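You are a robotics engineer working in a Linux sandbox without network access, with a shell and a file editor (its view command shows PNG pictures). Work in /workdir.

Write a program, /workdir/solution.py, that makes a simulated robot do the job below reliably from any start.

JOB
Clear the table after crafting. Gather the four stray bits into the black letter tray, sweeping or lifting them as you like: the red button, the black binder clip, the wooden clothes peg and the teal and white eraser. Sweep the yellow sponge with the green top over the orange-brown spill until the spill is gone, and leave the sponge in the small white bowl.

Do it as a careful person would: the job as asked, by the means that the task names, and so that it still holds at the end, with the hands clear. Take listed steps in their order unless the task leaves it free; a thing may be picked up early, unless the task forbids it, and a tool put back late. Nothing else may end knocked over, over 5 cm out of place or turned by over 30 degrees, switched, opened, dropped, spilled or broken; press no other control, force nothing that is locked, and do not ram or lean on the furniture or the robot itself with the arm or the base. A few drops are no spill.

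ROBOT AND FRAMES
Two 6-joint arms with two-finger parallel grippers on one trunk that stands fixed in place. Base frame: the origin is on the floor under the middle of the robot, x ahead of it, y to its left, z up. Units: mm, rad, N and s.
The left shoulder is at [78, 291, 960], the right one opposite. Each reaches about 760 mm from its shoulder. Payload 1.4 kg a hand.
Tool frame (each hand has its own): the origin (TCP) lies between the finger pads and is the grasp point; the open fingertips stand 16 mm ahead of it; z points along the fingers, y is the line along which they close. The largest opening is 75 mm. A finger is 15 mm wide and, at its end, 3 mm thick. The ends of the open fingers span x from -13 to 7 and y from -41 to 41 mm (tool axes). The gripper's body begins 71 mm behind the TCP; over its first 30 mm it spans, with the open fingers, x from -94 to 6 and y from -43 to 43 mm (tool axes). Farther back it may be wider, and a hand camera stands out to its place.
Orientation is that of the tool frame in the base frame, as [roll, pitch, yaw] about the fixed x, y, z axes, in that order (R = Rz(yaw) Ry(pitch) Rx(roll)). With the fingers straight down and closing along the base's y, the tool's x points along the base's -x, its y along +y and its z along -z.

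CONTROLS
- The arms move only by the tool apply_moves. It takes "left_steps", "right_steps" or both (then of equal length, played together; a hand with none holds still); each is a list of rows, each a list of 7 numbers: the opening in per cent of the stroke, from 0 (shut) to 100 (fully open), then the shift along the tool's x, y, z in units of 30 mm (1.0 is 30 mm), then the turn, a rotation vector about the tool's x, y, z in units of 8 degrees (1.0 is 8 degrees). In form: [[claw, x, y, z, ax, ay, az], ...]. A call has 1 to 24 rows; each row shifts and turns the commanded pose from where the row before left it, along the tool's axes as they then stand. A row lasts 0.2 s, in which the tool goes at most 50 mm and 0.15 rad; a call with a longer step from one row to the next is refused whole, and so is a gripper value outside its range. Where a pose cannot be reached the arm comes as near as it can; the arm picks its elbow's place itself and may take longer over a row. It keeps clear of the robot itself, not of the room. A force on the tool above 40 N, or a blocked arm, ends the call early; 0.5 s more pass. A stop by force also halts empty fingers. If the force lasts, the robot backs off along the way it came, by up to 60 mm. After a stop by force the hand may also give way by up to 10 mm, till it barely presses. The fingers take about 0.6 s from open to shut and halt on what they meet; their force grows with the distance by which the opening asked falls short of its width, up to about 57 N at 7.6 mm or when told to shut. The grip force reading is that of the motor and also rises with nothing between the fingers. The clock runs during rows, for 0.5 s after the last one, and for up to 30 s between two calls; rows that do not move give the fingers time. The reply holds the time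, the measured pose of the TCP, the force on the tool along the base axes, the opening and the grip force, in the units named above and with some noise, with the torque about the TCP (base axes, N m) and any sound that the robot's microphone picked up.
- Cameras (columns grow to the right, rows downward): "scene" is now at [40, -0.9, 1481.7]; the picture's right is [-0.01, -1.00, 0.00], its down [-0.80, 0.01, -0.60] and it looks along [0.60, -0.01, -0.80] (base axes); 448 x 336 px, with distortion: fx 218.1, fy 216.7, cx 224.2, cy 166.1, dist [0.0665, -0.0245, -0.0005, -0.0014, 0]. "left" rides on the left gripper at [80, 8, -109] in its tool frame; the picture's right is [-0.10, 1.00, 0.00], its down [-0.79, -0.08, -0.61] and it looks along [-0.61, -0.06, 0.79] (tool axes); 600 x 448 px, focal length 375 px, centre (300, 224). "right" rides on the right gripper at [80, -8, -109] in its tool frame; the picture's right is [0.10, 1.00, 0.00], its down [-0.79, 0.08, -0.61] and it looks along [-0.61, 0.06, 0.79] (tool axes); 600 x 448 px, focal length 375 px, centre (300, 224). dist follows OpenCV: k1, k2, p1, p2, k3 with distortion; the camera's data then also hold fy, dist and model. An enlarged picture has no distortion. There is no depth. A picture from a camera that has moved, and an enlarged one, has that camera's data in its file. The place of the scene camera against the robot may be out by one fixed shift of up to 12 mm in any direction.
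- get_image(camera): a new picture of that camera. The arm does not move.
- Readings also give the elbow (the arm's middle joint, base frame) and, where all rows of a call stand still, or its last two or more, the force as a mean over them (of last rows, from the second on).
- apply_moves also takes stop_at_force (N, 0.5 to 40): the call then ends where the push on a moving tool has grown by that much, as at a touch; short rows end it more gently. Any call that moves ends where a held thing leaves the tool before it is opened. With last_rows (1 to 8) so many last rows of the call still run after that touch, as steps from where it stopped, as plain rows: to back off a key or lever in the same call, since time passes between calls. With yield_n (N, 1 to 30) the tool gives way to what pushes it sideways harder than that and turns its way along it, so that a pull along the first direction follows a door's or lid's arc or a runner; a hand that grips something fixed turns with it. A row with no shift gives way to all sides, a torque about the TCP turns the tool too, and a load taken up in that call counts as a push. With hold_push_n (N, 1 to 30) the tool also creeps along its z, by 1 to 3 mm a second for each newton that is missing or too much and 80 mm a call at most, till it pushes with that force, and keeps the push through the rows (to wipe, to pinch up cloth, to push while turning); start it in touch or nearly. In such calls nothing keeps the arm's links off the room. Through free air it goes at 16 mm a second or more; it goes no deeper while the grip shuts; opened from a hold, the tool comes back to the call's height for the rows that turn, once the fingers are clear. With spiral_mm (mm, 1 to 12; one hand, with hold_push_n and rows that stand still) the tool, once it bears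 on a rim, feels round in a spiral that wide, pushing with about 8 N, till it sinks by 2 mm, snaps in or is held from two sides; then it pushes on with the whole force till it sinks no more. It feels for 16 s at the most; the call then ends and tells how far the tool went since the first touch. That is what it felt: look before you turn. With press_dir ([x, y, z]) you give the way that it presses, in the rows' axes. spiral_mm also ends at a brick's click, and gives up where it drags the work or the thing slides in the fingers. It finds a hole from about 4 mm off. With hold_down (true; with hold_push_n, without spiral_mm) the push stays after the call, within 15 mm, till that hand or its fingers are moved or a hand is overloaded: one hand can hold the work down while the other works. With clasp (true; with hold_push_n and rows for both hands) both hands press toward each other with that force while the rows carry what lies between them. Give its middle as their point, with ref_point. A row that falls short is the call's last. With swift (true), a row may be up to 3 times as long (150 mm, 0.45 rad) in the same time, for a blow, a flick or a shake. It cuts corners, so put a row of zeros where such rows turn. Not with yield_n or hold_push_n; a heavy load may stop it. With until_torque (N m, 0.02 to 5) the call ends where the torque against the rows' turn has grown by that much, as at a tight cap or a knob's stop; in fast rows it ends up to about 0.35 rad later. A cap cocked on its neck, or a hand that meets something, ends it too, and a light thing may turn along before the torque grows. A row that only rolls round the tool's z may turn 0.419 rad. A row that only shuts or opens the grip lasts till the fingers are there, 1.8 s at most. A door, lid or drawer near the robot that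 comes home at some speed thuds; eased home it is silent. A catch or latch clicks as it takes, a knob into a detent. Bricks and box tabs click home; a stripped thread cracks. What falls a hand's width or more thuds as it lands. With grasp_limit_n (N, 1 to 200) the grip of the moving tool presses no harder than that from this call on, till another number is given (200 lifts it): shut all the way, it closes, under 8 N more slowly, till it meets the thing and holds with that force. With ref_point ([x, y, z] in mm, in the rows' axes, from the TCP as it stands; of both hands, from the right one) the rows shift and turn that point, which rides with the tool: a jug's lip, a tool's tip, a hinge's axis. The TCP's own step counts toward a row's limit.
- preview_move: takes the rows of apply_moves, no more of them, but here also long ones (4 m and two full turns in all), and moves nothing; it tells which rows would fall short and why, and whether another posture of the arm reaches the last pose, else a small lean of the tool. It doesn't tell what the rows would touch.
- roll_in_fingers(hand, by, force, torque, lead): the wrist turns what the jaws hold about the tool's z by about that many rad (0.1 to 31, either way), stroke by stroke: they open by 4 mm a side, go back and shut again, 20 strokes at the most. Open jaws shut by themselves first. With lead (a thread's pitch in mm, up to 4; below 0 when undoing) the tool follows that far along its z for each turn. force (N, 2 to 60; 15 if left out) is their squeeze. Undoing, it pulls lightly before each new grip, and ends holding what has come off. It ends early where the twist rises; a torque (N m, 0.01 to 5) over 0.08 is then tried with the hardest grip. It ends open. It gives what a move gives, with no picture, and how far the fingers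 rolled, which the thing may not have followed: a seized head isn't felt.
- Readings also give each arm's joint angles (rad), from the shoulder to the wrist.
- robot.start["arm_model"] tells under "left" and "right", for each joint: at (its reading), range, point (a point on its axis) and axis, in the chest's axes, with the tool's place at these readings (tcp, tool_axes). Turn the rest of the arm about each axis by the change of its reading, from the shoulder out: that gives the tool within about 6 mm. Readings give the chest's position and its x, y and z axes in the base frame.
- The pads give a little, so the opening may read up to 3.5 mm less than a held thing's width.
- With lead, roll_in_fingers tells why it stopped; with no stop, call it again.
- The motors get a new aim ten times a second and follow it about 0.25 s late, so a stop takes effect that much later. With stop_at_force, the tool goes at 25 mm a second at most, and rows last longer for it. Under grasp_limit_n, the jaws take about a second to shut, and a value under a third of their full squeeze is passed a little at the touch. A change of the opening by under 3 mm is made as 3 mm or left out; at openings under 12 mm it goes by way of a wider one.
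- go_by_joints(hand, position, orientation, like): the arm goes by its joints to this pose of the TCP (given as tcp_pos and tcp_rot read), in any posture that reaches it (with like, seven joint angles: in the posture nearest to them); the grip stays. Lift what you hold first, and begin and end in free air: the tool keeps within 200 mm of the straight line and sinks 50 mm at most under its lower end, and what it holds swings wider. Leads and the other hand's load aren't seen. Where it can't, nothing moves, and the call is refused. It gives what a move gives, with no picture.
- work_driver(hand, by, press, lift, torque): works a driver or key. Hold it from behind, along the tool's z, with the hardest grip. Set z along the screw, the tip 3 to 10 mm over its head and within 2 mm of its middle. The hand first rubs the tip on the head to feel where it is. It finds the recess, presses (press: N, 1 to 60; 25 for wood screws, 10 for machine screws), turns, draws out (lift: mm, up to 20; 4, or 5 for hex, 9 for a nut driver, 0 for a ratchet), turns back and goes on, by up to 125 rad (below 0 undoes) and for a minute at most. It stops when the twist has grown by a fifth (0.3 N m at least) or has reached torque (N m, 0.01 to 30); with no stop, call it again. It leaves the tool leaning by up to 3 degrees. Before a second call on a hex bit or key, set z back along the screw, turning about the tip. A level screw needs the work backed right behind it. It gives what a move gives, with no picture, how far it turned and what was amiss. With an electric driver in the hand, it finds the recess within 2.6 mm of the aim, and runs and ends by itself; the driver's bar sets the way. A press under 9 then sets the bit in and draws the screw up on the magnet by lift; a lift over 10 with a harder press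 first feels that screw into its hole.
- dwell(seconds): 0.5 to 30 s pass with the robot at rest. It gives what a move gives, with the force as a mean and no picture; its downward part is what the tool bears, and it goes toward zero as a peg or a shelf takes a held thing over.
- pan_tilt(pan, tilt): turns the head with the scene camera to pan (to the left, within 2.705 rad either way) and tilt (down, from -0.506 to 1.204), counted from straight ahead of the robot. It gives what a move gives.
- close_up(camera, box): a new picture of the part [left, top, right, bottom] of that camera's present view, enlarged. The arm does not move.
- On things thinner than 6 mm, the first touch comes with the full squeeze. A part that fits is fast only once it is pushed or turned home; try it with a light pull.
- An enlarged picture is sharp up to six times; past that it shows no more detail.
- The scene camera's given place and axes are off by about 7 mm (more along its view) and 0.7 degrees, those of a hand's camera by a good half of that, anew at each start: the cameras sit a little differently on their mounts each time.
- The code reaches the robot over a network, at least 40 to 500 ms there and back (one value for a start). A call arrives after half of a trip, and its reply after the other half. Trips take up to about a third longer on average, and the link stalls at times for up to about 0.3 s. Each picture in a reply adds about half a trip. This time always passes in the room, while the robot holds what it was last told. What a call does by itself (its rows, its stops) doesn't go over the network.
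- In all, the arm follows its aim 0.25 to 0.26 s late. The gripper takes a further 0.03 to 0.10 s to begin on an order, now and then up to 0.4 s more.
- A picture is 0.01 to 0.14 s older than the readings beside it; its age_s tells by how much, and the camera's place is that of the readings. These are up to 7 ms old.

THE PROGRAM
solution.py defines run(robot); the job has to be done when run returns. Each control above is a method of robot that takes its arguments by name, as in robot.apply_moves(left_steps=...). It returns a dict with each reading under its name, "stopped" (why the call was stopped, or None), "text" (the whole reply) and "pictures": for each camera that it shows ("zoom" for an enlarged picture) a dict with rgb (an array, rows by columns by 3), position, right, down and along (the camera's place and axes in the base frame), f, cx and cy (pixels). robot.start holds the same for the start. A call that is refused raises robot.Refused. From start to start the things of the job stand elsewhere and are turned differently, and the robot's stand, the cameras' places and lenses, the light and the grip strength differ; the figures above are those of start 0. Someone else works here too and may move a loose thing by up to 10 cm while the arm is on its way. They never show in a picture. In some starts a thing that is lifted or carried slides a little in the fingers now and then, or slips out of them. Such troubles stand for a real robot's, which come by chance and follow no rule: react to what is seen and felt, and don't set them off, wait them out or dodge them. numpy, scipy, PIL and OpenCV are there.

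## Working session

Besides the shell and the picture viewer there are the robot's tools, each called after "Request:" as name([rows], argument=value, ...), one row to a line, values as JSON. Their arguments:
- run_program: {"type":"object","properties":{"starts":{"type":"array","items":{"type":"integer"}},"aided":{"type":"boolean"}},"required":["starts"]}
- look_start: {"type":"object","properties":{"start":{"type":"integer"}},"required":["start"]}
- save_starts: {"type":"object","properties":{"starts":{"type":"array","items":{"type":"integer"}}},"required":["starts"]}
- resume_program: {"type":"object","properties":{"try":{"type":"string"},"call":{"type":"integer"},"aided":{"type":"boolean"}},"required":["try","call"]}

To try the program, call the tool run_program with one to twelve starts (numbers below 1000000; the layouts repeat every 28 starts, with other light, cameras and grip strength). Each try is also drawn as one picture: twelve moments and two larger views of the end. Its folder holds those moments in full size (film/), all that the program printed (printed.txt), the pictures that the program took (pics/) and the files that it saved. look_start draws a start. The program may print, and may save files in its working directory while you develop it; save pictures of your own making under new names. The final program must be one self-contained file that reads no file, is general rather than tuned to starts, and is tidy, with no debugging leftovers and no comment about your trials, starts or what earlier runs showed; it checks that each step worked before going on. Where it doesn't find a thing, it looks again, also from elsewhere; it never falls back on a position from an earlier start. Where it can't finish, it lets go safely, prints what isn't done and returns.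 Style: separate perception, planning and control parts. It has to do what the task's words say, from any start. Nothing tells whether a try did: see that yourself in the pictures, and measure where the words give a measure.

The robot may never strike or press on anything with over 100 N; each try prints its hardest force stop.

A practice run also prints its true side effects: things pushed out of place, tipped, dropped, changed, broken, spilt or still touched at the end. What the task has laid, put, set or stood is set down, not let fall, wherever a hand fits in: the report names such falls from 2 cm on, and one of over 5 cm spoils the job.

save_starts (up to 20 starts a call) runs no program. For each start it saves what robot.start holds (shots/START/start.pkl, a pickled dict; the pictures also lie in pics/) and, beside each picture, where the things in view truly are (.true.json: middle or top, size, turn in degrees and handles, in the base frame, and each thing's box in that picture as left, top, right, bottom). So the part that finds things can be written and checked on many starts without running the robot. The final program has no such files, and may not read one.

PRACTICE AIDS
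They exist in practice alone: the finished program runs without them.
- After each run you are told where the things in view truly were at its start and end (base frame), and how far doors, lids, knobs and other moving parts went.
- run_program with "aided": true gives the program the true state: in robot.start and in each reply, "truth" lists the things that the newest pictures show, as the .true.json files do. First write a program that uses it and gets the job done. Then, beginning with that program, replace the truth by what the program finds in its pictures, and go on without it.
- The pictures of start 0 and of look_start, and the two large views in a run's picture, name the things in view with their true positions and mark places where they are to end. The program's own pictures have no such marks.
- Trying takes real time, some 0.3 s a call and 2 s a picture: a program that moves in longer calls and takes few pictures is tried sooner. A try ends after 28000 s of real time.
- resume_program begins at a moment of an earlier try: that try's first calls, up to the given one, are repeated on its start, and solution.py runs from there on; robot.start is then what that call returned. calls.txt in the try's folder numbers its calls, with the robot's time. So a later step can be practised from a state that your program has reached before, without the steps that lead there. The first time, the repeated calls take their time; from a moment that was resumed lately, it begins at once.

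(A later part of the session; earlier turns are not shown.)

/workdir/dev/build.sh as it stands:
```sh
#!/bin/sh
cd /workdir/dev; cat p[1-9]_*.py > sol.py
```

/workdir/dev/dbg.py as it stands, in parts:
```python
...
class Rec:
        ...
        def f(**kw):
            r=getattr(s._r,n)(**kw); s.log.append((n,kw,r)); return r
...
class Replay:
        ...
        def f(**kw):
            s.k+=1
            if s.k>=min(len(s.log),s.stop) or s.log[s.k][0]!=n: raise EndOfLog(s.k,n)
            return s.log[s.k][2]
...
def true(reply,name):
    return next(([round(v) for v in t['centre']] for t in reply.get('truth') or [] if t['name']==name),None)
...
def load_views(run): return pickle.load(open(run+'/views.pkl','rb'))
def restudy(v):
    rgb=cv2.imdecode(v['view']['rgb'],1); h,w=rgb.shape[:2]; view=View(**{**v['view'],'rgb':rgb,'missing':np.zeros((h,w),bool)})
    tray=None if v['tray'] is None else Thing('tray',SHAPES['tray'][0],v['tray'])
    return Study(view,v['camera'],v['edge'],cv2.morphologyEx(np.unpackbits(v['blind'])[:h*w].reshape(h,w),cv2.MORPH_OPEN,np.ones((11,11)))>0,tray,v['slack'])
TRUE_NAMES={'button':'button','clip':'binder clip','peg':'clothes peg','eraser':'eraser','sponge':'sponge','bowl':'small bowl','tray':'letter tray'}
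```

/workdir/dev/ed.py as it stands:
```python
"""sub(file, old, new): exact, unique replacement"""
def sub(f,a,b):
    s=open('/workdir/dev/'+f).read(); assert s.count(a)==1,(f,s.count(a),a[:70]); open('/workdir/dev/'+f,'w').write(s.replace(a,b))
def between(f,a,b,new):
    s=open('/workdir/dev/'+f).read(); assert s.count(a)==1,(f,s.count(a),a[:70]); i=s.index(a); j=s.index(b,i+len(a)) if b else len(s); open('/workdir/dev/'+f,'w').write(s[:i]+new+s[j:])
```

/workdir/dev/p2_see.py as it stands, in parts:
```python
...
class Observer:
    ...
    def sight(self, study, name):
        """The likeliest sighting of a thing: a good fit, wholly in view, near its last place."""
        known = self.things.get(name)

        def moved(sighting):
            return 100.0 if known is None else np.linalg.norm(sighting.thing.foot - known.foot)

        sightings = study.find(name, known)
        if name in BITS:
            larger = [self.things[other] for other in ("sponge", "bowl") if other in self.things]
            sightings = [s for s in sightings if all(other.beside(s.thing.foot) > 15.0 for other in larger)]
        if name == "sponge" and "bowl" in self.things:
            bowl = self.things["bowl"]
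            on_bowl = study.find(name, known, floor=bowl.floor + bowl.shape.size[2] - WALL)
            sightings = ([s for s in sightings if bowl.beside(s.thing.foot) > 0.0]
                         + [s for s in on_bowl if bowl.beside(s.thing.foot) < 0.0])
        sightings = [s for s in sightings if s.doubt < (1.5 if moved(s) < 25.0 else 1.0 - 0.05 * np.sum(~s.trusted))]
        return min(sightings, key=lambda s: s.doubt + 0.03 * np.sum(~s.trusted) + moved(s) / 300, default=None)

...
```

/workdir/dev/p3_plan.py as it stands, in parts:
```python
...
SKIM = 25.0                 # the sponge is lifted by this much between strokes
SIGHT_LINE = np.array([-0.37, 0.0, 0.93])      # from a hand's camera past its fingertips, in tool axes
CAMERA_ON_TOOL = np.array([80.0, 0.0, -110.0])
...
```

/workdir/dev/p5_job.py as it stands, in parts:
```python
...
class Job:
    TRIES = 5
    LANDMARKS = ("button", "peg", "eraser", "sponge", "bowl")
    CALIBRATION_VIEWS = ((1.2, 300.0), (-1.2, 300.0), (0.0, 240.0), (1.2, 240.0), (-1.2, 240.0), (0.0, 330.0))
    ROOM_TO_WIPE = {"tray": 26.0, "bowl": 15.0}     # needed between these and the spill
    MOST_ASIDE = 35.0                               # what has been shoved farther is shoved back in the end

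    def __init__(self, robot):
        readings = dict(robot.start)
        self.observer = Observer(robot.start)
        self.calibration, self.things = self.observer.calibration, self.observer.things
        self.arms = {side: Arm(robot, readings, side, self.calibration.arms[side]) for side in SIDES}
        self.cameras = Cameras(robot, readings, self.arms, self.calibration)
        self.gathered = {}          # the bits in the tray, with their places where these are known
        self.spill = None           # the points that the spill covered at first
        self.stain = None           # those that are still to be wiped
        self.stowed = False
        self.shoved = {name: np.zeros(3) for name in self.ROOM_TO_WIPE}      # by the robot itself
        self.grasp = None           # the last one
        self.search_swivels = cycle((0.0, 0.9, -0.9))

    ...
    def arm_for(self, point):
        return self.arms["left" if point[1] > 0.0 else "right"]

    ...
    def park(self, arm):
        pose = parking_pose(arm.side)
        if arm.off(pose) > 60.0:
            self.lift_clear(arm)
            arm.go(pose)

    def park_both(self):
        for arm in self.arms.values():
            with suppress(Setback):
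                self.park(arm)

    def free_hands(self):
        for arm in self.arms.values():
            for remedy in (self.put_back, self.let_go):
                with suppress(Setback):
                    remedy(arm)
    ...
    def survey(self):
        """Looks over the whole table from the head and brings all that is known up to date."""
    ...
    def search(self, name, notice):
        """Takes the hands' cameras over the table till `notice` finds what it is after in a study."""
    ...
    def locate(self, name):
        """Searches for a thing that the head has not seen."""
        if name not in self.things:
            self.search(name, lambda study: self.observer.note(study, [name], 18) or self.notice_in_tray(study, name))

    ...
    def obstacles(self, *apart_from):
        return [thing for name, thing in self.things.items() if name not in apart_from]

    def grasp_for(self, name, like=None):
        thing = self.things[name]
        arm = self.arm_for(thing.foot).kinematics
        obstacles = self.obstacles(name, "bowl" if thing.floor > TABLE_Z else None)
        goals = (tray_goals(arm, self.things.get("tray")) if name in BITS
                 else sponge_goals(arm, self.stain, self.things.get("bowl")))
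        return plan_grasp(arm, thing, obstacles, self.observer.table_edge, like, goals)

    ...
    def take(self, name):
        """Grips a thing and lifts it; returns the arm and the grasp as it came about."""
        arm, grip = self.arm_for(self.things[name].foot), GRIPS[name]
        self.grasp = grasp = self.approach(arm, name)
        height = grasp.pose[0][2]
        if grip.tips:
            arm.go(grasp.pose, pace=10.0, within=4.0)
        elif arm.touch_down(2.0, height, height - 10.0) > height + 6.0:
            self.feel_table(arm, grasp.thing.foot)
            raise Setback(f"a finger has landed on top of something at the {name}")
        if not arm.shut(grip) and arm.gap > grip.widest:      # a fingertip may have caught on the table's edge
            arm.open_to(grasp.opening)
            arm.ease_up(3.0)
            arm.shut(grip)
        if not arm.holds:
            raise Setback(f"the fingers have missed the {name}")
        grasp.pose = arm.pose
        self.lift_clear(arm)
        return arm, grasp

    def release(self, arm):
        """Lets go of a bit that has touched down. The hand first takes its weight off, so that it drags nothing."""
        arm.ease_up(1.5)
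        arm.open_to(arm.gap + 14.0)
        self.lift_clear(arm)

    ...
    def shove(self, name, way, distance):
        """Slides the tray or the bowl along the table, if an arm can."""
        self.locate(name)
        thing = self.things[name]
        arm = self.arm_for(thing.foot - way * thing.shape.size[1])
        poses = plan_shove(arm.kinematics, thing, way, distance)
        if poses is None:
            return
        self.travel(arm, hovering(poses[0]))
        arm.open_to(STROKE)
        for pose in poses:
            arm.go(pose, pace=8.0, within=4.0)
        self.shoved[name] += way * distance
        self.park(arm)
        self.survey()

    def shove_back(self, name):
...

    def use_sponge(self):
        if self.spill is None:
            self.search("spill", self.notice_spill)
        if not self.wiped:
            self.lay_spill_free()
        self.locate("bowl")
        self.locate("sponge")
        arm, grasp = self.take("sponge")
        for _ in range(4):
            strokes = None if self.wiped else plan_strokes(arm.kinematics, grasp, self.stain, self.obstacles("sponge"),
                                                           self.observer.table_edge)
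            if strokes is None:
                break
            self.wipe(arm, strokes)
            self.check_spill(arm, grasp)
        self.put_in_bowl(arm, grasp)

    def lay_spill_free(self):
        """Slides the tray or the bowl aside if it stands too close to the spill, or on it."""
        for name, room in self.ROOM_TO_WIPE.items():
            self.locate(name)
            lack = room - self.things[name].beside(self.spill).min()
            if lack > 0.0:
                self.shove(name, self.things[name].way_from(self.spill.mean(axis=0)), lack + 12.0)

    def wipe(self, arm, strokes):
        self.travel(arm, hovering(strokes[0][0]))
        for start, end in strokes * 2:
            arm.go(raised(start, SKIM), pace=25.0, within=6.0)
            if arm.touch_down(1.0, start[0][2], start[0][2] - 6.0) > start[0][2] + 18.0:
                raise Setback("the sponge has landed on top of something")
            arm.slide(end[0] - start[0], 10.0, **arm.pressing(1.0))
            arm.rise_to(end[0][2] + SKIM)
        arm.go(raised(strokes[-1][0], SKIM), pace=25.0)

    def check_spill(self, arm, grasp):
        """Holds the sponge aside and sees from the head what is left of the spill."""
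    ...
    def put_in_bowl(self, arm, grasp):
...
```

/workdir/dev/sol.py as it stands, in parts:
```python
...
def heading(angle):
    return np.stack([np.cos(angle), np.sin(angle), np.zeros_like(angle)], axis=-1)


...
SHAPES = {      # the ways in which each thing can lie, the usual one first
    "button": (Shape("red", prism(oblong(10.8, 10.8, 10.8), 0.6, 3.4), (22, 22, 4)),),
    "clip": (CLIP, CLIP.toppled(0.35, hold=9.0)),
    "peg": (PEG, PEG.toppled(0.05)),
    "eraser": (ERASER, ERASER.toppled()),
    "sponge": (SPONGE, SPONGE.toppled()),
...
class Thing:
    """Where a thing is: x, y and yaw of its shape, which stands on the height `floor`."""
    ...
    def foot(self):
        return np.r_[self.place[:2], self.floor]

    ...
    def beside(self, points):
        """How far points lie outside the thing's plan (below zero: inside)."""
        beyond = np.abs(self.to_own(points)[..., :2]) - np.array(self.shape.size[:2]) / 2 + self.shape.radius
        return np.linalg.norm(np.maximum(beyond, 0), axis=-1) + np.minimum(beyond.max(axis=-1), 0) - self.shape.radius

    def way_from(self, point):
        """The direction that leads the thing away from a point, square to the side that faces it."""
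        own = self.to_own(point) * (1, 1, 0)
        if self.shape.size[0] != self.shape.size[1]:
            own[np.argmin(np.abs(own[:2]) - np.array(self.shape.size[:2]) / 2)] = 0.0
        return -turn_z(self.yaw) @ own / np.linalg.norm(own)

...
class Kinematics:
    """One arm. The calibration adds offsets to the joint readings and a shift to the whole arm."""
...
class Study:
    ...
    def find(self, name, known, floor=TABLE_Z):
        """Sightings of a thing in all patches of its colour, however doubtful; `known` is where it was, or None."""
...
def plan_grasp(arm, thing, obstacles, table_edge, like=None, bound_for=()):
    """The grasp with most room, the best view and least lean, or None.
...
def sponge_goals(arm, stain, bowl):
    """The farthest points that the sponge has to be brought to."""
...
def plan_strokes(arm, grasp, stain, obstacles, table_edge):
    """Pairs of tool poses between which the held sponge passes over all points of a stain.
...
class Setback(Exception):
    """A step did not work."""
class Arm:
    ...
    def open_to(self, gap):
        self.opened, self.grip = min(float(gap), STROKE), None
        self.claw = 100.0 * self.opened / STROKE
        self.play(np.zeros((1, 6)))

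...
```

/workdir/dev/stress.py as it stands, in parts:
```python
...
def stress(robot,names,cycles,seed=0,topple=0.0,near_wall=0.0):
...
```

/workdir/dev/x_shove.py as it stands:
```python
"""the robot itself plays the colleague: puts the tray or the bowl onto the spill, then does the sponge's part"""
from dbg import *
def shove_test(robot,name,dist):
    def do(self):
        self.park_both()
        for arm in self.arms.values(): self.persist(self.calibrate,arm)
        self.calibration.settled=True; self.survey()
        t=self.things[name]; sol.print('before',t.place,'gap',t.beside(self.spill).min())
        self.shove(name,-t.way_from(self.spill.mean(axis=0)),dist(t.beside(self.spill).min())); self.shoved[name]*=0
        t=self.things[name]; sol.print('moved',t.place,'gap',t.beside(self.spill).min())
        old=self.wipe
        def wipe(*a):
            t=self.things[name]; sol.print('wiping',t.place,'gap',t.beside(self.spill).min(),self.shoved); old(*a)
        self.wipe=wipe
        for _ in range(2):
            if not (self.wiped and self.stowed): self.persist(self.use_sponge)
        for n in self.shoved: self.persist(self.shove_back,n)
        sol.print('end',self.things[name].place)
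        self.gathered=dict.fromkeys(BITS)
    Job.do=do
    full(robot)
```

View /workdir/runs/029_start24/film.png

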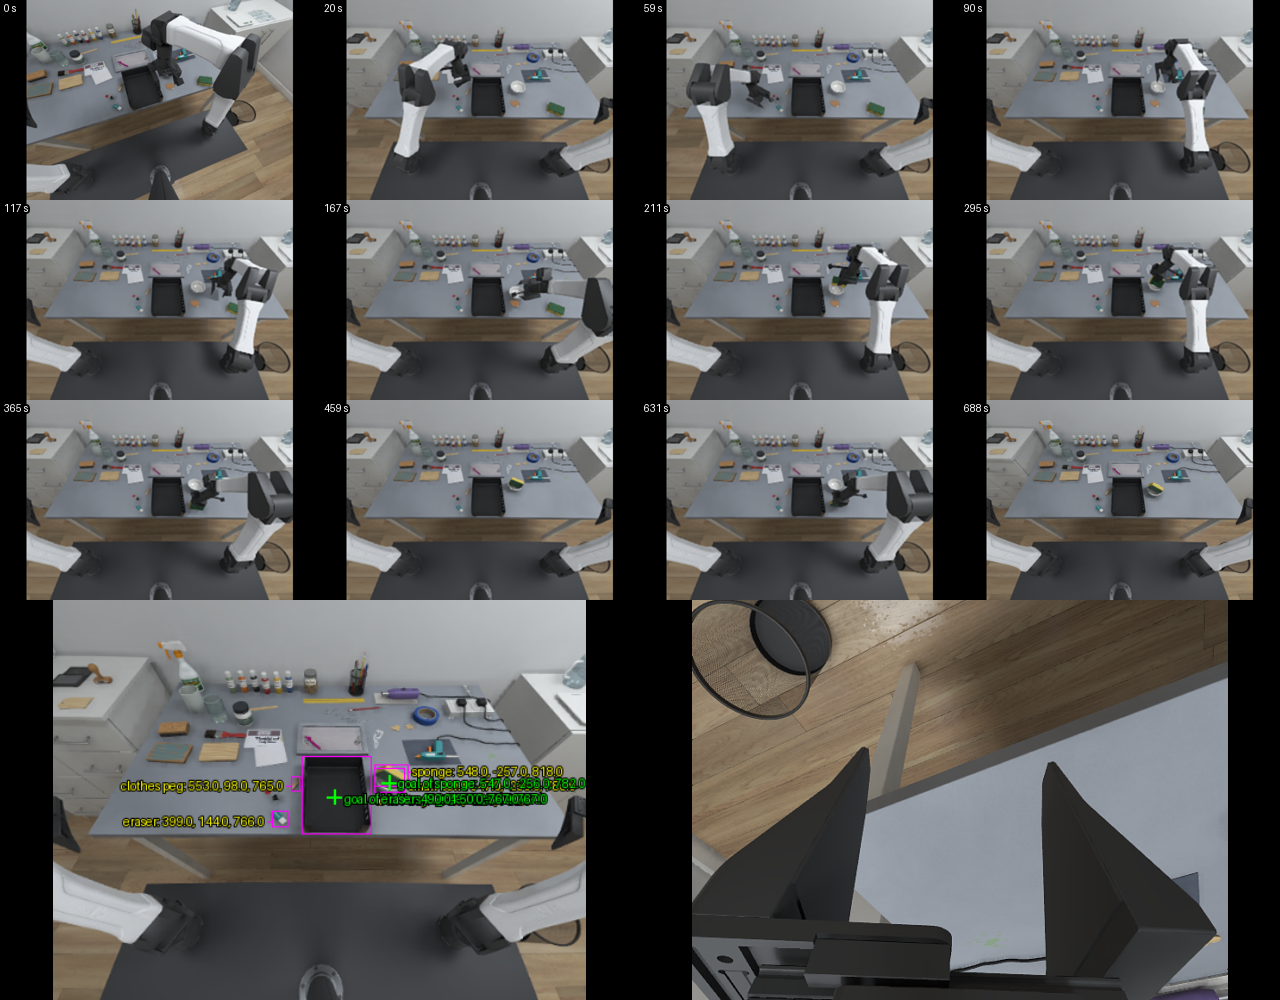

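```bash
cd /workdir/dev; cat t_plan.py | head -50; cat > t_tilt.py <<'E'
from dbg import *
import glob
for run in sorted(glob.glob('../runs/02[789]*')):
    V=load_views(run); out=[]
    for k,v in V.items():
        if v['view']['source']!='scene' or v['view']['focal']>1000 or 'bowl' not in v['things']: continue
        t={x['name']:x for x in v['truth']}
        if 'sponge' not in t or t['sponge']['centre'][2]<800 or t['sponge']['centre'][2]>825: continue
        st=restudy(v); f=st.find('sponge',None,floor=803.)
        f.sort(key=lambda s:s.doubt)
        out.append(f"{t['sponge']['centre'][2]:.0f}/{t['sponge']['top_z']-t['sponge']['centre'][2]:.0f}:"+(f"d{f[0].doubt:.2f} p{SHAPES['sponge'].index(f[0].thing.shape)} e{np.linalg.norm(f[0].thing.foot[:2]-t['sponge']['centre'][:2]):.0f}" if f else 'none'))
    print(run[8:],*out[:5])
E
python t_tilt.py
```

```text
"""plans every grasp, place, stroke from the true layouts"""
from dbg import *
import json,sys
for n in map(int,sys.argv[1:]):
    start=pickle.load(open(f'../shots/{n}/start.pkl','rb')); T={}
    for c in ('scene','left','right'):
        for t in json.load(open(f'../shots/{n}/pics/000_{c}.true.json'))['things']:
            for k,v in TRUE_NAMES.items():
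                if t['name']==v: T[k]=Thing(k,SHAPES[k][0],np.r_[t['centre'][:2],np.radians(t.get('yaw',0)+(90 if k=='tray' else 0))])
    A={s:Kinematics(start,s) for s in SIDES}; out=[]; t0=time.process_time(); G=[]
    for k in BITS:
        if k not in T: continue
        g=plan_grasp(A['left'],T[k],[t for o,t in T.items() if o!=k],T['tray'].foot[0]-150,None,tray_goals(A['left'],T['tray']))
        p=g and plan_tray_place(A['left'],g,T['tray'],G)
        if p: G.append(g.thing_at(p))
        out.append(f"{k[0]}:"+('NO' if g is None else f"r{g.room:.0f} l{np.degrees(np.arccos(-g.pose[1][2,2])):.0f} "+('NOPLACE' if p is None else f"t{np.degrees(np.arccos(min(1,(p[1]@g.pose[1].T)[2,2]))):.0f}")))
    if 'sponge' in T and 'bowl' in T:
      for yaw in (0,):
        T['sponge'].place[2]=yaw
        a=np.linspace(0,6.28,40); st=T['tray'].foot+[-35,-190,0]+np.c_[31*np.cos(a),38*np.sin(a),0*a]
        g=plan_grasp(A['right'],T['sponge'],[t for o,t in T.items() if o!='sponge'],T['tray'].foot[0]-150,None,sponge_goals(A['right'],st,T['bowl']))
        s=g and plan_strokes(A['right'],g,st,[T['tray'],T['bowl']],T['tray'].foot[0]-150); p=g and plan_bowl_place(A['right'],g,T['bowl'],[T['tray']])
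        out.append('s:'+('NO' if g is None else f"r{g.room:.0f} l{np.degrees(np.arccos(-g.pose[1][2,2])):.0f} "+('NOWIPE' if s is None else f"{len(s)}x{np.linalg.norm(s[0][0][0]-s[0][1][0]):.0f}")+(' NOBOWL' if p is None else f" t{np.degrees(np.arccos(min(1,(p[1]@g.pose[1].T)[2,2]))):.0f}")+f" a{len(list(plan_asides(A['right'],g,st)))}"))
    print(n,' | '.join(out),f'{time.process_time()-t0:.0f}s',flush=True)
027_start10 821/17:d0.29 p0 e11
027_start12 821/16:d0.23 p0 e8
027_start18 819/21:d0.46 p0 e9
027_start19 820/29:d0.59 p0 e4
027_start20 819/20:d0.50 p0 e5
027_start23 820/21:d0.30 p0 e5
027_start24 819/23:d0.30 p0 e8
027_start25 809/33:d0.59 p0 e5 819/33:none 809/34:d0.57 p0 e5
027_start26 809/33:d1.38 p0 e7
027_start27 821/18:d0.30 p0 e4
027_start7 821/25:d0.45 p0 e1
027_start9 820/19:d0.93 p0 e10
028_start12
028_start24
028_start25 809/32:d0.76 p0 e2
028_start26 821/17:d0.29 p0 e4 821/17:d0.27 p0 e4
028_start7 814/25:d1.15 p0 e15 814/25:d0.87 p0 e14
028_start9
029_start12 809/32:d1.14 p0 e15 809/32:d1.12 p0 e15 817/32:d0.46 p0 e12 809/32:d1.14 p0 e15 809/32:d1.11 p0 e15
029_start24 821/20:d0.32 p0 e7 818/45:d0.45 p0 e6 817/38:d0.43 p0 e7 816/39:d0.53 p0 e7 817/42:d0.85 p0 e8
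029_start9 809/32:d1.39 p0 e15 809/32:d1.24 p0 e13 809/32:d1.43 p0 e15 809/32:d1.45 p0 e16 809/32:d1.12 p0 e12
```

```bash
cd /workdir/dev; cat > t_room.py <<'E'
from dbg import *
import json
rng=np.random.default_rng(0)
res={}
for n in (7,12,18,24,26,13):
    start=pickle.load(open(f'../shots/{n}/start.pkl','rb')); T={}
    for c in ('scene','left','right'):
        for t in json.load(open(f'../shots/{n}/pics/000_{c}.true.json'))['things']:
            for k,v in TRUE_NAMES.items():
                if t['name']==v: T[k]=Thing(k,SHAPES[k][0],np.r_[t['centre'][:2],np.radians(t.get('yaw',0)+(90 if k=='tray' else 0))])
    A=Kinematics(start,'right'); a=np.linspace(0,6.28,40); mid=T['tray'].foot+[-35,-190,0]; st=mid+np.c_[31*np.cos(a),38*np.sin(a),0*a]
    for gap in (18,26,34):
        o=''
        for ang in (0,-25,-50,-75,-100):
            w=heading(np.radians(ang)); bowl=replace(T['bowl'],place=np.r_[(mid+w*100)[:2],0]); bowl.place[:2]+=w[:2]*(gap-bowl.beside(st).min())
            sp=replace(T['sponge'],place=np.r_[mid[0]-60,mid[1]-250,rng.uniform(0,3.14)])
            g=plan_grasp(A,sp,[T['tray'],bowl],T['tray'].foot[0]-150,None,sponge_goals(A,st,bowl))
            o+='?' if g is None else '.' if plan_strokes(A,g,st,[T['tray'],bowl],T['tray'].foot[0]-150) else 'X'
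        tray=replace(T['tray'],place=T['tray'].place.copy()); tray.place[1]-=tray.beside(st).min()-gap
        g=plan_grasp(A,T['sponge'],[tray,T['bowl']],T['tray'].foot[0]-150,None,sponge_goals(A,st,T['bowl']))
        print(n,gap,o,'tray', '.' if plan_strokes(A,g,st,[tray,T['bowl']],T['tray'].foot[0]-150) else 'X',flush=True)
E
time python t_room.py
```

```text
7 18 XXXXX tray X
7 26 XX.XX tray .
7 34 .X... tray .
12 18 XXXXX tray .
12 26 XXX.X tray .
12 34 ..... tray .
18 18 XXXXX tray .
18 26 XX..X tray .
18 34 X.... tray .
24 18 XXXXX tray X
24 26 XXX.. tray X
24 34 .X... tray X
26 18 XXXXX tray .
26 26 XXX.. tray .
26 34 XX... tray .
13 18 XXXXX tray X
13 26 XX.XX tray .
13 34 XX... tray .
real	2m53.202s
user	2m49.485s
sys	0m3.846s
```

```bash
cd /workdir/dev; python - <<'E'
from ed import *
sub('p2_see.py','''                         + [s for s in on_bowl if bowl.beside(s.thing.foot) < 0.0])''','''                         + [replace(s, doubt=s.doubt / 2)       # since it may lie aslant there
                            for s in on_bowl if bowl.beside(s.thing.foot) < 0.0])''')
sub('p5_job.py','''    ROOM_TO_WIPE = {"tray": 26.0, "bowl": 15.0}     # needed between these and the spill
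    MOST_ASIDE = 35.0                               # what has been shoved farther is shoved back in the end
''','''    MOST_ASIDE = 35.0               # what has been shoved farther is shoved back in the end
    ROOM_TO_WIPE = (26.0, 50.0)     # around the spill: less than the first never does, the second always
''')
sub('p5_job.py','''{name: np.zeros(3) for name in self.ROOM_TO_WIPE}      # by the robot itself''','''{"tray": np.zeros(3), "bowl": np.zeros(3)}       # by the robot itself''')
sub('p5_job.py','''        grasp.pose = arm.pose
''','''        grasp.pose, grasp.opening = arm.pose, arm.gap + LET_GO
''')
sub('p5_job.py','arm.open_to(arm.gap + 14.0)','arm.open_to(arm.gap + LET_GO)')
sub('p3_plan.py','''SIGHT_LINE =''','''LET_GO = 14.0               # the fingers open by this much to let go of a bit
SIGHT_LINE =''')
between('p5_job.py','    def use_sponge(self):','    def wipe(self, arm, strokes):','''    def use_sponge(self):
        if self.spill is None:
            self.search("spill", self.notice_spill)
        for _ in range(3):
            for name in ("tray", "bowl", "sponge"):
                self.locate(name)
            if self.wiped or self.lay_spill_free():
                break
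        arm, grasp = self.take("sponge")
        for _ in range(4):
            strokes = None if self.wiped else self.strokes_for(grasp)
            if strokes is None:
                break
            self.wipe(arm, strokes)
            self.check_spill(arm, grasp)
        if self.stain is self.spill:
            raise Setback("there is no room to wipe the spill")
        self.put_in_bowl(arm, grasp)

    def strokes_for(self, grasp):
        arm = self.arm_for(grasp.thing.foot).kinematics
        return plan_strokes(arm, grasp, self.stain, self.obstacles("sponge"), self.observer.table_edge)

    def lay_spill_free(self):
        """True if there is room to wipe; otherwise it slides the tray or the bowl away from the spill."""
        room, name = min((self.things[name].beside(self.stain).min(), name) for name in self.shoved)
        least, ample = self.ROOM_TO_WIPE
        if room > ample or (room > least and (grasp := self.grasp_for("sponge")) and self.strokes_for(grasp)):
            return True
        self.shove(name, self.things[name].way_from(self.spill.mean(axis=0)), max(ample - room, 15.0))
        return False

''')
sub('p5_job.py','start[0][2] - 6.0) > start[0][2] + 18.0:','start[0][2] - 6.0) > start[0][2] + 32.0:')
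E
sh build.sh
```

```text
(no output)
```

Request:
run_program(starts=[12,24,9], aided=true)

```text
start 12: the program ran to its end; ended at 561 s after 257 calls; force stops 0; side effects: bead bowl was pushed out of place; picture: runs/030_start12/film.png
truly, at the start (base frame, mm): button middle [384.0, 258.0, 762.0], turned -129.0 degrees; letter tray middle [490.0, 50.0, 792.0], turned -90.0 degrees; binder clip middle [495.0, 290.0, 772.0], turned 30.0 degrees; clothes peg middle [503.0, 232.0, 765.0], turned 150.0 degrees; eraser middle [481.0, 349.0, 766.0], turned 89.0 degrees; sponge middle [479.0, -386.0, 776.0]; small bowl middle [560.0, -270.0, 783.0], turned -90.0 degrees; clothes peg jaw middle [495.0, 227.0, 765.0], turned to -0.0 degrees (shut 0.0, open 22.0); binder clip jaw middle [495.0, 302.0, 772.0], turned to -0.0 degrees (shut 0.0, open 40.0)
truly, at the end (base frame, mm): letter tray middle [490.0, 50.0, 792.0], turned -90.0 degrees; clothes peg middle [503.0, 232.0, 765.0], turned 150.0 degrees; eraser middle [481.0, 349.0, 766.0], turned 89.0 degrees; sponge middle [437.0, -139.0, 821.0]; small bowl middle [441.0, -138.0, 783.0], turned -9.0 degrees
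truly, parts that move: clothes peg jaw turns from 0 (shut) to 22 (open) degrees: -0 at the start, -0 to -0 on the way, -0 at the end; binder clip jaw turns from 0 (shut) to 40 (open) degrees: -0 at the start, -0 to -0 on the way, -0 at the end; glue gun switch slides from 0 (shut) to 8 (open) mm: 0 at the start, 0 to 0 on the way, 0 at the end; loaded glue stick slides from 0 (shut) to 50 (open) mm: 0 at the start, 0 to 0 on the way, 0 at the end; glue gun trigger slides from 0 (shut) to 12 (open) mm: -0 at the start, -0 to -0 on the way, -0 at the end
[75] before [ 551.4 -275.1    2.7] gap 72.770136702822
[93] moved [ 476.2 -211.7    3.7] gap -25.222151913434782
[147] wiping [ 538.5 -225.2    3. ] gap 33.74209392162456 {'tray': array([0., 0., 0.]), 'bowl': array([107.9, -93.4,   0. ])}
[257] end [ 432.  -141.2    3. ]

start 24: the program ran to its end; ended at 432 s after 249 calls; force stops 0; side effects: bead bowl was pushed out of place; picture: runs/030_start24/film.png
truly, at the start (base frame, mm): button middle [511.0, 199.0, 762.0], turned 118.0 degrees; letter tray middle [490.0, -50.0, 792.0], turned -90.0 degrees; binder clip middle [488.0, 164.0, 772.0], turned 131.0 degrees; clothes peg middle [553.0, 98.0, 765.0], turned 154.0 degrees; eraser middle [399.0, 144.0, 766.0], turned -136.0 degrees; sponge middle [396.0, -512.0, 776.0]; small bowl middle [573.0, -285.0, 783.0], turned 89.0 degrees; binder clip jaw middle [476.0, 162.0, 772.0], turned to -0.0 degrees (shut 0.0, open 40.0); clothes peg jaw middle [545.0, 92.0, 765.0], turned to -0.0 degrees (shut 0.0, open 22.0)
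truly, at the end (base frame, mm): button middle [511.0, 199.0, 762.0], turned 118.0 degrees; letter tray middle [490.0, -50.0, 792.0], turned -90.0 degrees; binder clip middle [488.0, 164.0, 772.0], turned 131.0 degrees; eraser middle [399.0, 144.0, 766.0], turned -136.0 degrees; sponge middle [544.0, -243.0, 819.0]; small bowl middle [538.0, -243.0, 783.0], turned 87.0 degrees
truly, parts that move: binder clip jaw turns from 0 (shut) to 40 (open) degrees: -0 at the start, -0 to -0 on the way, -0 at the end; clothes peg jaw turns from 0 (shut) to 22 (open) degrees: -0 at the start, -0 to -0 on the way, -0 at the end; glue gun switch slides from 0 (shut) to 8 (open) mm: 0 at the start, 0 to 0 on the way, 0 at the end; glue gun trigger slides from 0 (shut) to 12 (open) mm: -0 at the start, -0 to -0 on the way, -0 at the end; loaded glue stick slides from 0 (shut) to 50 (open) mm: 0 at the start, 0 to 0 on the way, 0 at the end
[73] before [ 567.6 -290.9    1.9] gap 35.39624234421268
[93] moved [ 520.9 -274.2    4. ] gap -13.417758342404255
[119] wiping [ 570.6 -271.7    3.4] gap 36.1430702081276 {'tray': array([0., 0., 0.]), 'bowl': array([ 61.1, -16.9,   0. ])}
[249] end [ 531.6 -249.2    3.4]

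start 9: the program ran to its end; ended at 386 s after 231 calls; force stops 0; side effects: bead bowl was pushed out of place; picture: runs/030_start9/film.png
truly, at the start (base frame, mm): button middle [390.0, 301.0, 762.0], turned -4.0 degrees; letter tray middle [503.0, 60.0, 792.0], turned 96.0 degrees; binder clip middle [372.0, 236.0, 772.0], turned 12.0 degrees; clothes peg middle [525.0, 248.0, 765.0], turned -140.0 degrees; eraser middle [479.0, 339.0, 766.0], turned -144.0 degrees; sponge middle [419.0, -393.0, 776.0]; small bowl middle [574.0, -304.0, 783.0], turned 67.0 degrees; binder clip jaw middle [376.0, 247.0, 772.0], turned to -0.0 degrees (shut 0.0, open 40.0)
truly, at the end (base frame, mm): button middle [390.0, 301.0, 762.0], turned -4.0 degrees; letter tray middle [503.0, 60.0, 792.0], turned 96.0 degrees; clothes peg middle [525.0, 248.0, 765.0], turned -140.0 degrees; eraser middle [479.0, 339.0, 766.0], turned -144.0 degrees; sponge middle [512.0, -243.0, 820.0]; small bowl middle [514.0, -240.0, 783.0], turned 73.0 degrees; binder clip jaw middle [376.0, 247.0, 772.0], turned to -0.0 degrees (shut 0.0, open 40.0)
truly, parts that move: binder clip jaw turns from 0 (shut) to 40 (open) degrees: -0 at the start, -0 to -0 on the way, -0 at the end; clothes peg jaw turns from 0 (shut) to 22 (open) degrees: -0 at the start, -0 to -0 on the way, -0 at the end; glue gun switch slides from 0 (shut) to 8 (open) mm: 0 at the start, 0 to 0 on the way, 0 at the end; loaded glue stick slides from 0 (shut) to 50 (open) mm: 0 at the start, 0 to 0 on the way, 0 at the end; glue gun trigger slides from 0 (shut) to 12 (open) mm: -0 at the start, -0 to -0 on the way, -0 at the end
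[71] before [ 578.  -308.8    2.9] gap 99.4759756810885
[86] moved [ 515.2 -235.4    3.7] gap 2.8434516161735246
[114] wiping [ 540.  -272.4    1.9] gap 47.1518467350848 {'tray': array([0., 0., 0.]), 'bowl': array([ 27.6, -38.2,   0. ])}
[231] end [ 514.5 -242.4    1.9]
```

```bash
cd /workdir/dev; python - <<'E'
from ed import *
sub('p5_job.py','''        self.shoved[name] += way * distance
        self.park(arm)
        self.survey()
''','''        self.park(arm)
        self.survey()
        self.locate(name)
        shift = self.things[name].foot - thing.foot
        self.shoved[name] += shift if np.linalg.norm(shift) < distance + 20.0 else way * distance
''')
E
sh build.sh; cat > ../solution.py <<'E'
import sys,os; sys.path.insert(0,'/workdir/dev')
import stress
def run(robot):
    s=int(os.getcwd().split('start')[-1])
    stress.stress(robot,['eraser','eraser','peg','clip'],12,s,topple=0.7,near_wall=0.0)
E
```

```text
(no output)
```

Request:
run_program(starts=[1,13], aided=true)

```text
start 1: the program ran to its end; ended at 680 s after 432 calls; force stops 0; side effects: none; picture: runs/031_start1/film.png
truly, at the start (base frame, mm): button middle [503.0, 125.0, 762.0], turned 96.0 degrees; letter tray middle [477.0, -76.0, 792.0], turned -90.0 degrees; binder clip middle [455.0, 271.0, 772.0], turned 126.0 degrees; clothes peg middle [536.0, 102.0, 765.0], turned 3.0 degrees; eraser middle [375.0, 239.0, 766.0], turned 131.0 degrees; sponge middle [393.0, -370.0, 776.0]; small bowl middle [537.0, -395.0, 783.0], turned 80.0 degrees; binder clip jaw middle [443.0, 269.0, 772.0], turned to -0.0 degrees (shut 0.0, open 40.0)
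truly, at the end (base frame, mm): letter tray middle [477.0, -76.0, 792.0], turned -90.0 degrees; binder clip middle [482.0, 408.0, 761.0], turned 77.0 degrees; clothes peg middle [514.0, 243.0, 765.0], turned 14.0 degrees; eraser middle [410.0, 402.0, 766.0], turned -128.0 degrees; sponge middle [393.0, -370.0, 776.0]; small bowl middle [537.0, -395.0, 783.0], turned 80.0 degrees; binder clip jaw middle [484.0, 416.0, 769.0], turned to -0.0 degrees (shut 0.0, open 40.0)
truly, parts that move: binder clip jaw turns from 0 (shut) to 40 (open) degrees: -0 at the start, -0 to 14 on the way, -0 at the end; clothes peg jaw turns from 0 (shut) to 22 (open) degrees: -0 at the start, -0 to -0 on the way, -0 at the end
[72] ok eraser pose0 flip1 pitch0 roll-1 open35 gap21.4
[104] ok eraser pose0 flip1 pitch0 roll11 open37 gap22.6
[139] ok peg pose0 flip0 pitch-17 roll-0 open26 gap12.4
[173] ok clip pose0 flip1 pitch0 roll-1 open38 gap21.8
[203] ok eraser pose0 flip1 pitch0 roll7 open36 gap22.3
[235] ok eraser pose0 flip1 pitch0 roll-0 open35 gap21.4
[266] ok peg pose0 flip0 pitch-18 roll0 open26 gap12.3
[298] ok clip pose1 flip1 pitch-0 roll20 open40 gap26.2
[331] ok eraser pose0 flip1 pitch-18 roll0 open35 gap21.4
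[363] ok eraser pose0 flip1 pitch0 roll0 open35 gap21.4
[400] ok peg pose0 flip0 pitch-0 roll0 open26 gap12.0
[431] ok clip pose1 flip1 pitch6 roll-1 open39 gap24.8
[432] Not done: the button is not in the tray.
[432] Not done: the clip is not in the tray.
[432] Not done: the peg is not in the tray.
[432] Not done: the eraser is not in the tray.
[432] Not done: the spill is not gone.
[432] Not done: the sponge is not in the bowl.

start 13: the program ran to its end; ended at 669 s after 425 calls; force stops 0; side effects: none; picture: runs/031_start13/film.png
truly, at the start (base frame, mm): letter tray middle [542.0, 3.0, 792.0], turned 102.0 degrees; binder clip middle [476.0, 233.0, 772.0], turned -140.0 degrees; clothes peg middle [606.0, 333.0, 765.0], turned -15.0 degrees; eraser middle [460.0, 304.0, 766.0], turned -131.0 degrees; sponge middle [532.0, -455.0, 776.0]; small bowl middle [649.0, -230.0, 783.0], turned -94.0 degrees; binder clip jaw middle [478.0, 221.0, 772.0], turned to -0.0 degrees (shut 0.0, open 40.0)
truly, at the end (base frame, mm): button middle [535.0, 215.0, 762.0], turned 124.0 degrees; letter tray middle [542.0, 3.0, 792.0], turned 102.0 degrees; binder clip middle [475.0, 122.0, 774.0], turned 37.0 degrees; clothes peg middle [452.0, 251.0, 772.0], turned 20.0 degrees; eraser middle [554.0, 302.0, 771.0], turned -113.0 degrees; sponge middle [532.0, -455.0, 776.0]; small bowl middle [649.0, -230.0, 783.0], turned -94.0 degrees
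truly, parts that move: binder clip jaw turns from 0 (shut) to 40 (open) degrees: -0 at the start, -0 to 11.3 on the way, -0 at the end; clothes peg jaw turns from 0 (shut) to 22 (open) degrees: -0 at the start, -0 to -0 on the way, -0 at the end
[69] ok eraser pose0 flip1 pitch17 roll-1 open36 gap21.6
[103] ok eraser pose0 flip0 pitch-17 roll0 open36 gap21.6
[137] ok peg pose0 flip0 pitch-29 roll0 open26 gap12.1
[175] ok clip pose0 flip0 pitch13 roll-14 open39 gap24.6
[206] ok eraser pose0 flip0 pitch-18 roll-1 open36 gap21.6
[238] ok eraser pose1 flip1 pitch-12 roll-6 open25 gap11.0
[269] ok peg pose1 flip0 pitch-18 roll-1 open24 gap9.5
[300] ok clip pose0 flip1 pitch-18 roll-1 open37 gap23.1
[334] ok eraser pose1 flip1 pitch-18 roll-1 open25 gap11.0
[343] Setback: the eraser is not where it was seen.
[384] ok peg pose1 flip0 pitch-41 roll13 open24 gap9.9
[424] ok clip pose1 flip0 pitch-17 roll-14 open39 gap24.6
[425] Not done: the button is not in the tray.
[425] Not done: the clip is not in the tray.
[425] Not done: the peg is not in the tray.
[425] Not done: the eraser is not in the tray.
[425] Not done: the spill is not gone.
[425] Not done: the sponge is not in the bowl.
```

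```bash
cd /workdir; ls dev; ls runs | tail -20; wc -l dev/p[1-9]_*.py dev/sol.py; cat solution.py
```

```text
__pycache__
build.sh
dbg.py
dump.py
ed.py
err.py
ev.py
fit1.py
fit2.py
fk.py
h_left.png
h_right.png
lag.py
m0.png
m1.png
m2.png
m2.py
mont.py
moved.py
o1.txt
o2.txt
p1_base.py
p2_see.py
p3_plan.py
p4_move.py
p5_job.py
pics.py
plan.txt
probe_self.py
ps.pkl
s4.pkl
show.py
sol.py
stress.py
t1.py
t_bowl.py
t_cal.py
t_clip.py
t_crop.py
t_flip.py
t_g2.py
t_glint.py
t_intray.py
t_pert.py
t_plan.py
t_r25.py
t_r7.py
t_r9.py
t_reg.py
t_rel.py
t_rem.py
t_room.py
t_see.py
t_self.py
t_self2.py
t_short.py
t_spill.py
t_tilt.py
t_tip.py
t_top.py
t_tray.py
t_up.py
t_walls.py
tab.py
tips.py
v.png
v1.png
v1.py
v2.png
v4.png
v_era.png
x_shove.py
xlib.py
027_start24
027_start25
027_start26
027_start27
027_start7
027_start9
028_start12
028_start24
028_start25
028_start26
028_start7
028_start9
029_start12
029_start24
029_start9
030_start12
030_start24
030_start9
031_start1
031_start13
   285 dev/p1_base.py
   599 dev/p2_see.py
   295 dev/p3_plan.py
   192 dev/p4_move.py
   438 dev/p5_job.py
  1809 dev/sol.py
  3618 total
import sys,os; sys.path.insert(0,'/workdir/dev')
import stress
def run(robot):
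    s=int(os.getcwd().split('start')[-1])
    stress.stress(robot,['eraser','eraser','peg','clip'],12,s,topple=0.7,near_wall=0.0)
```

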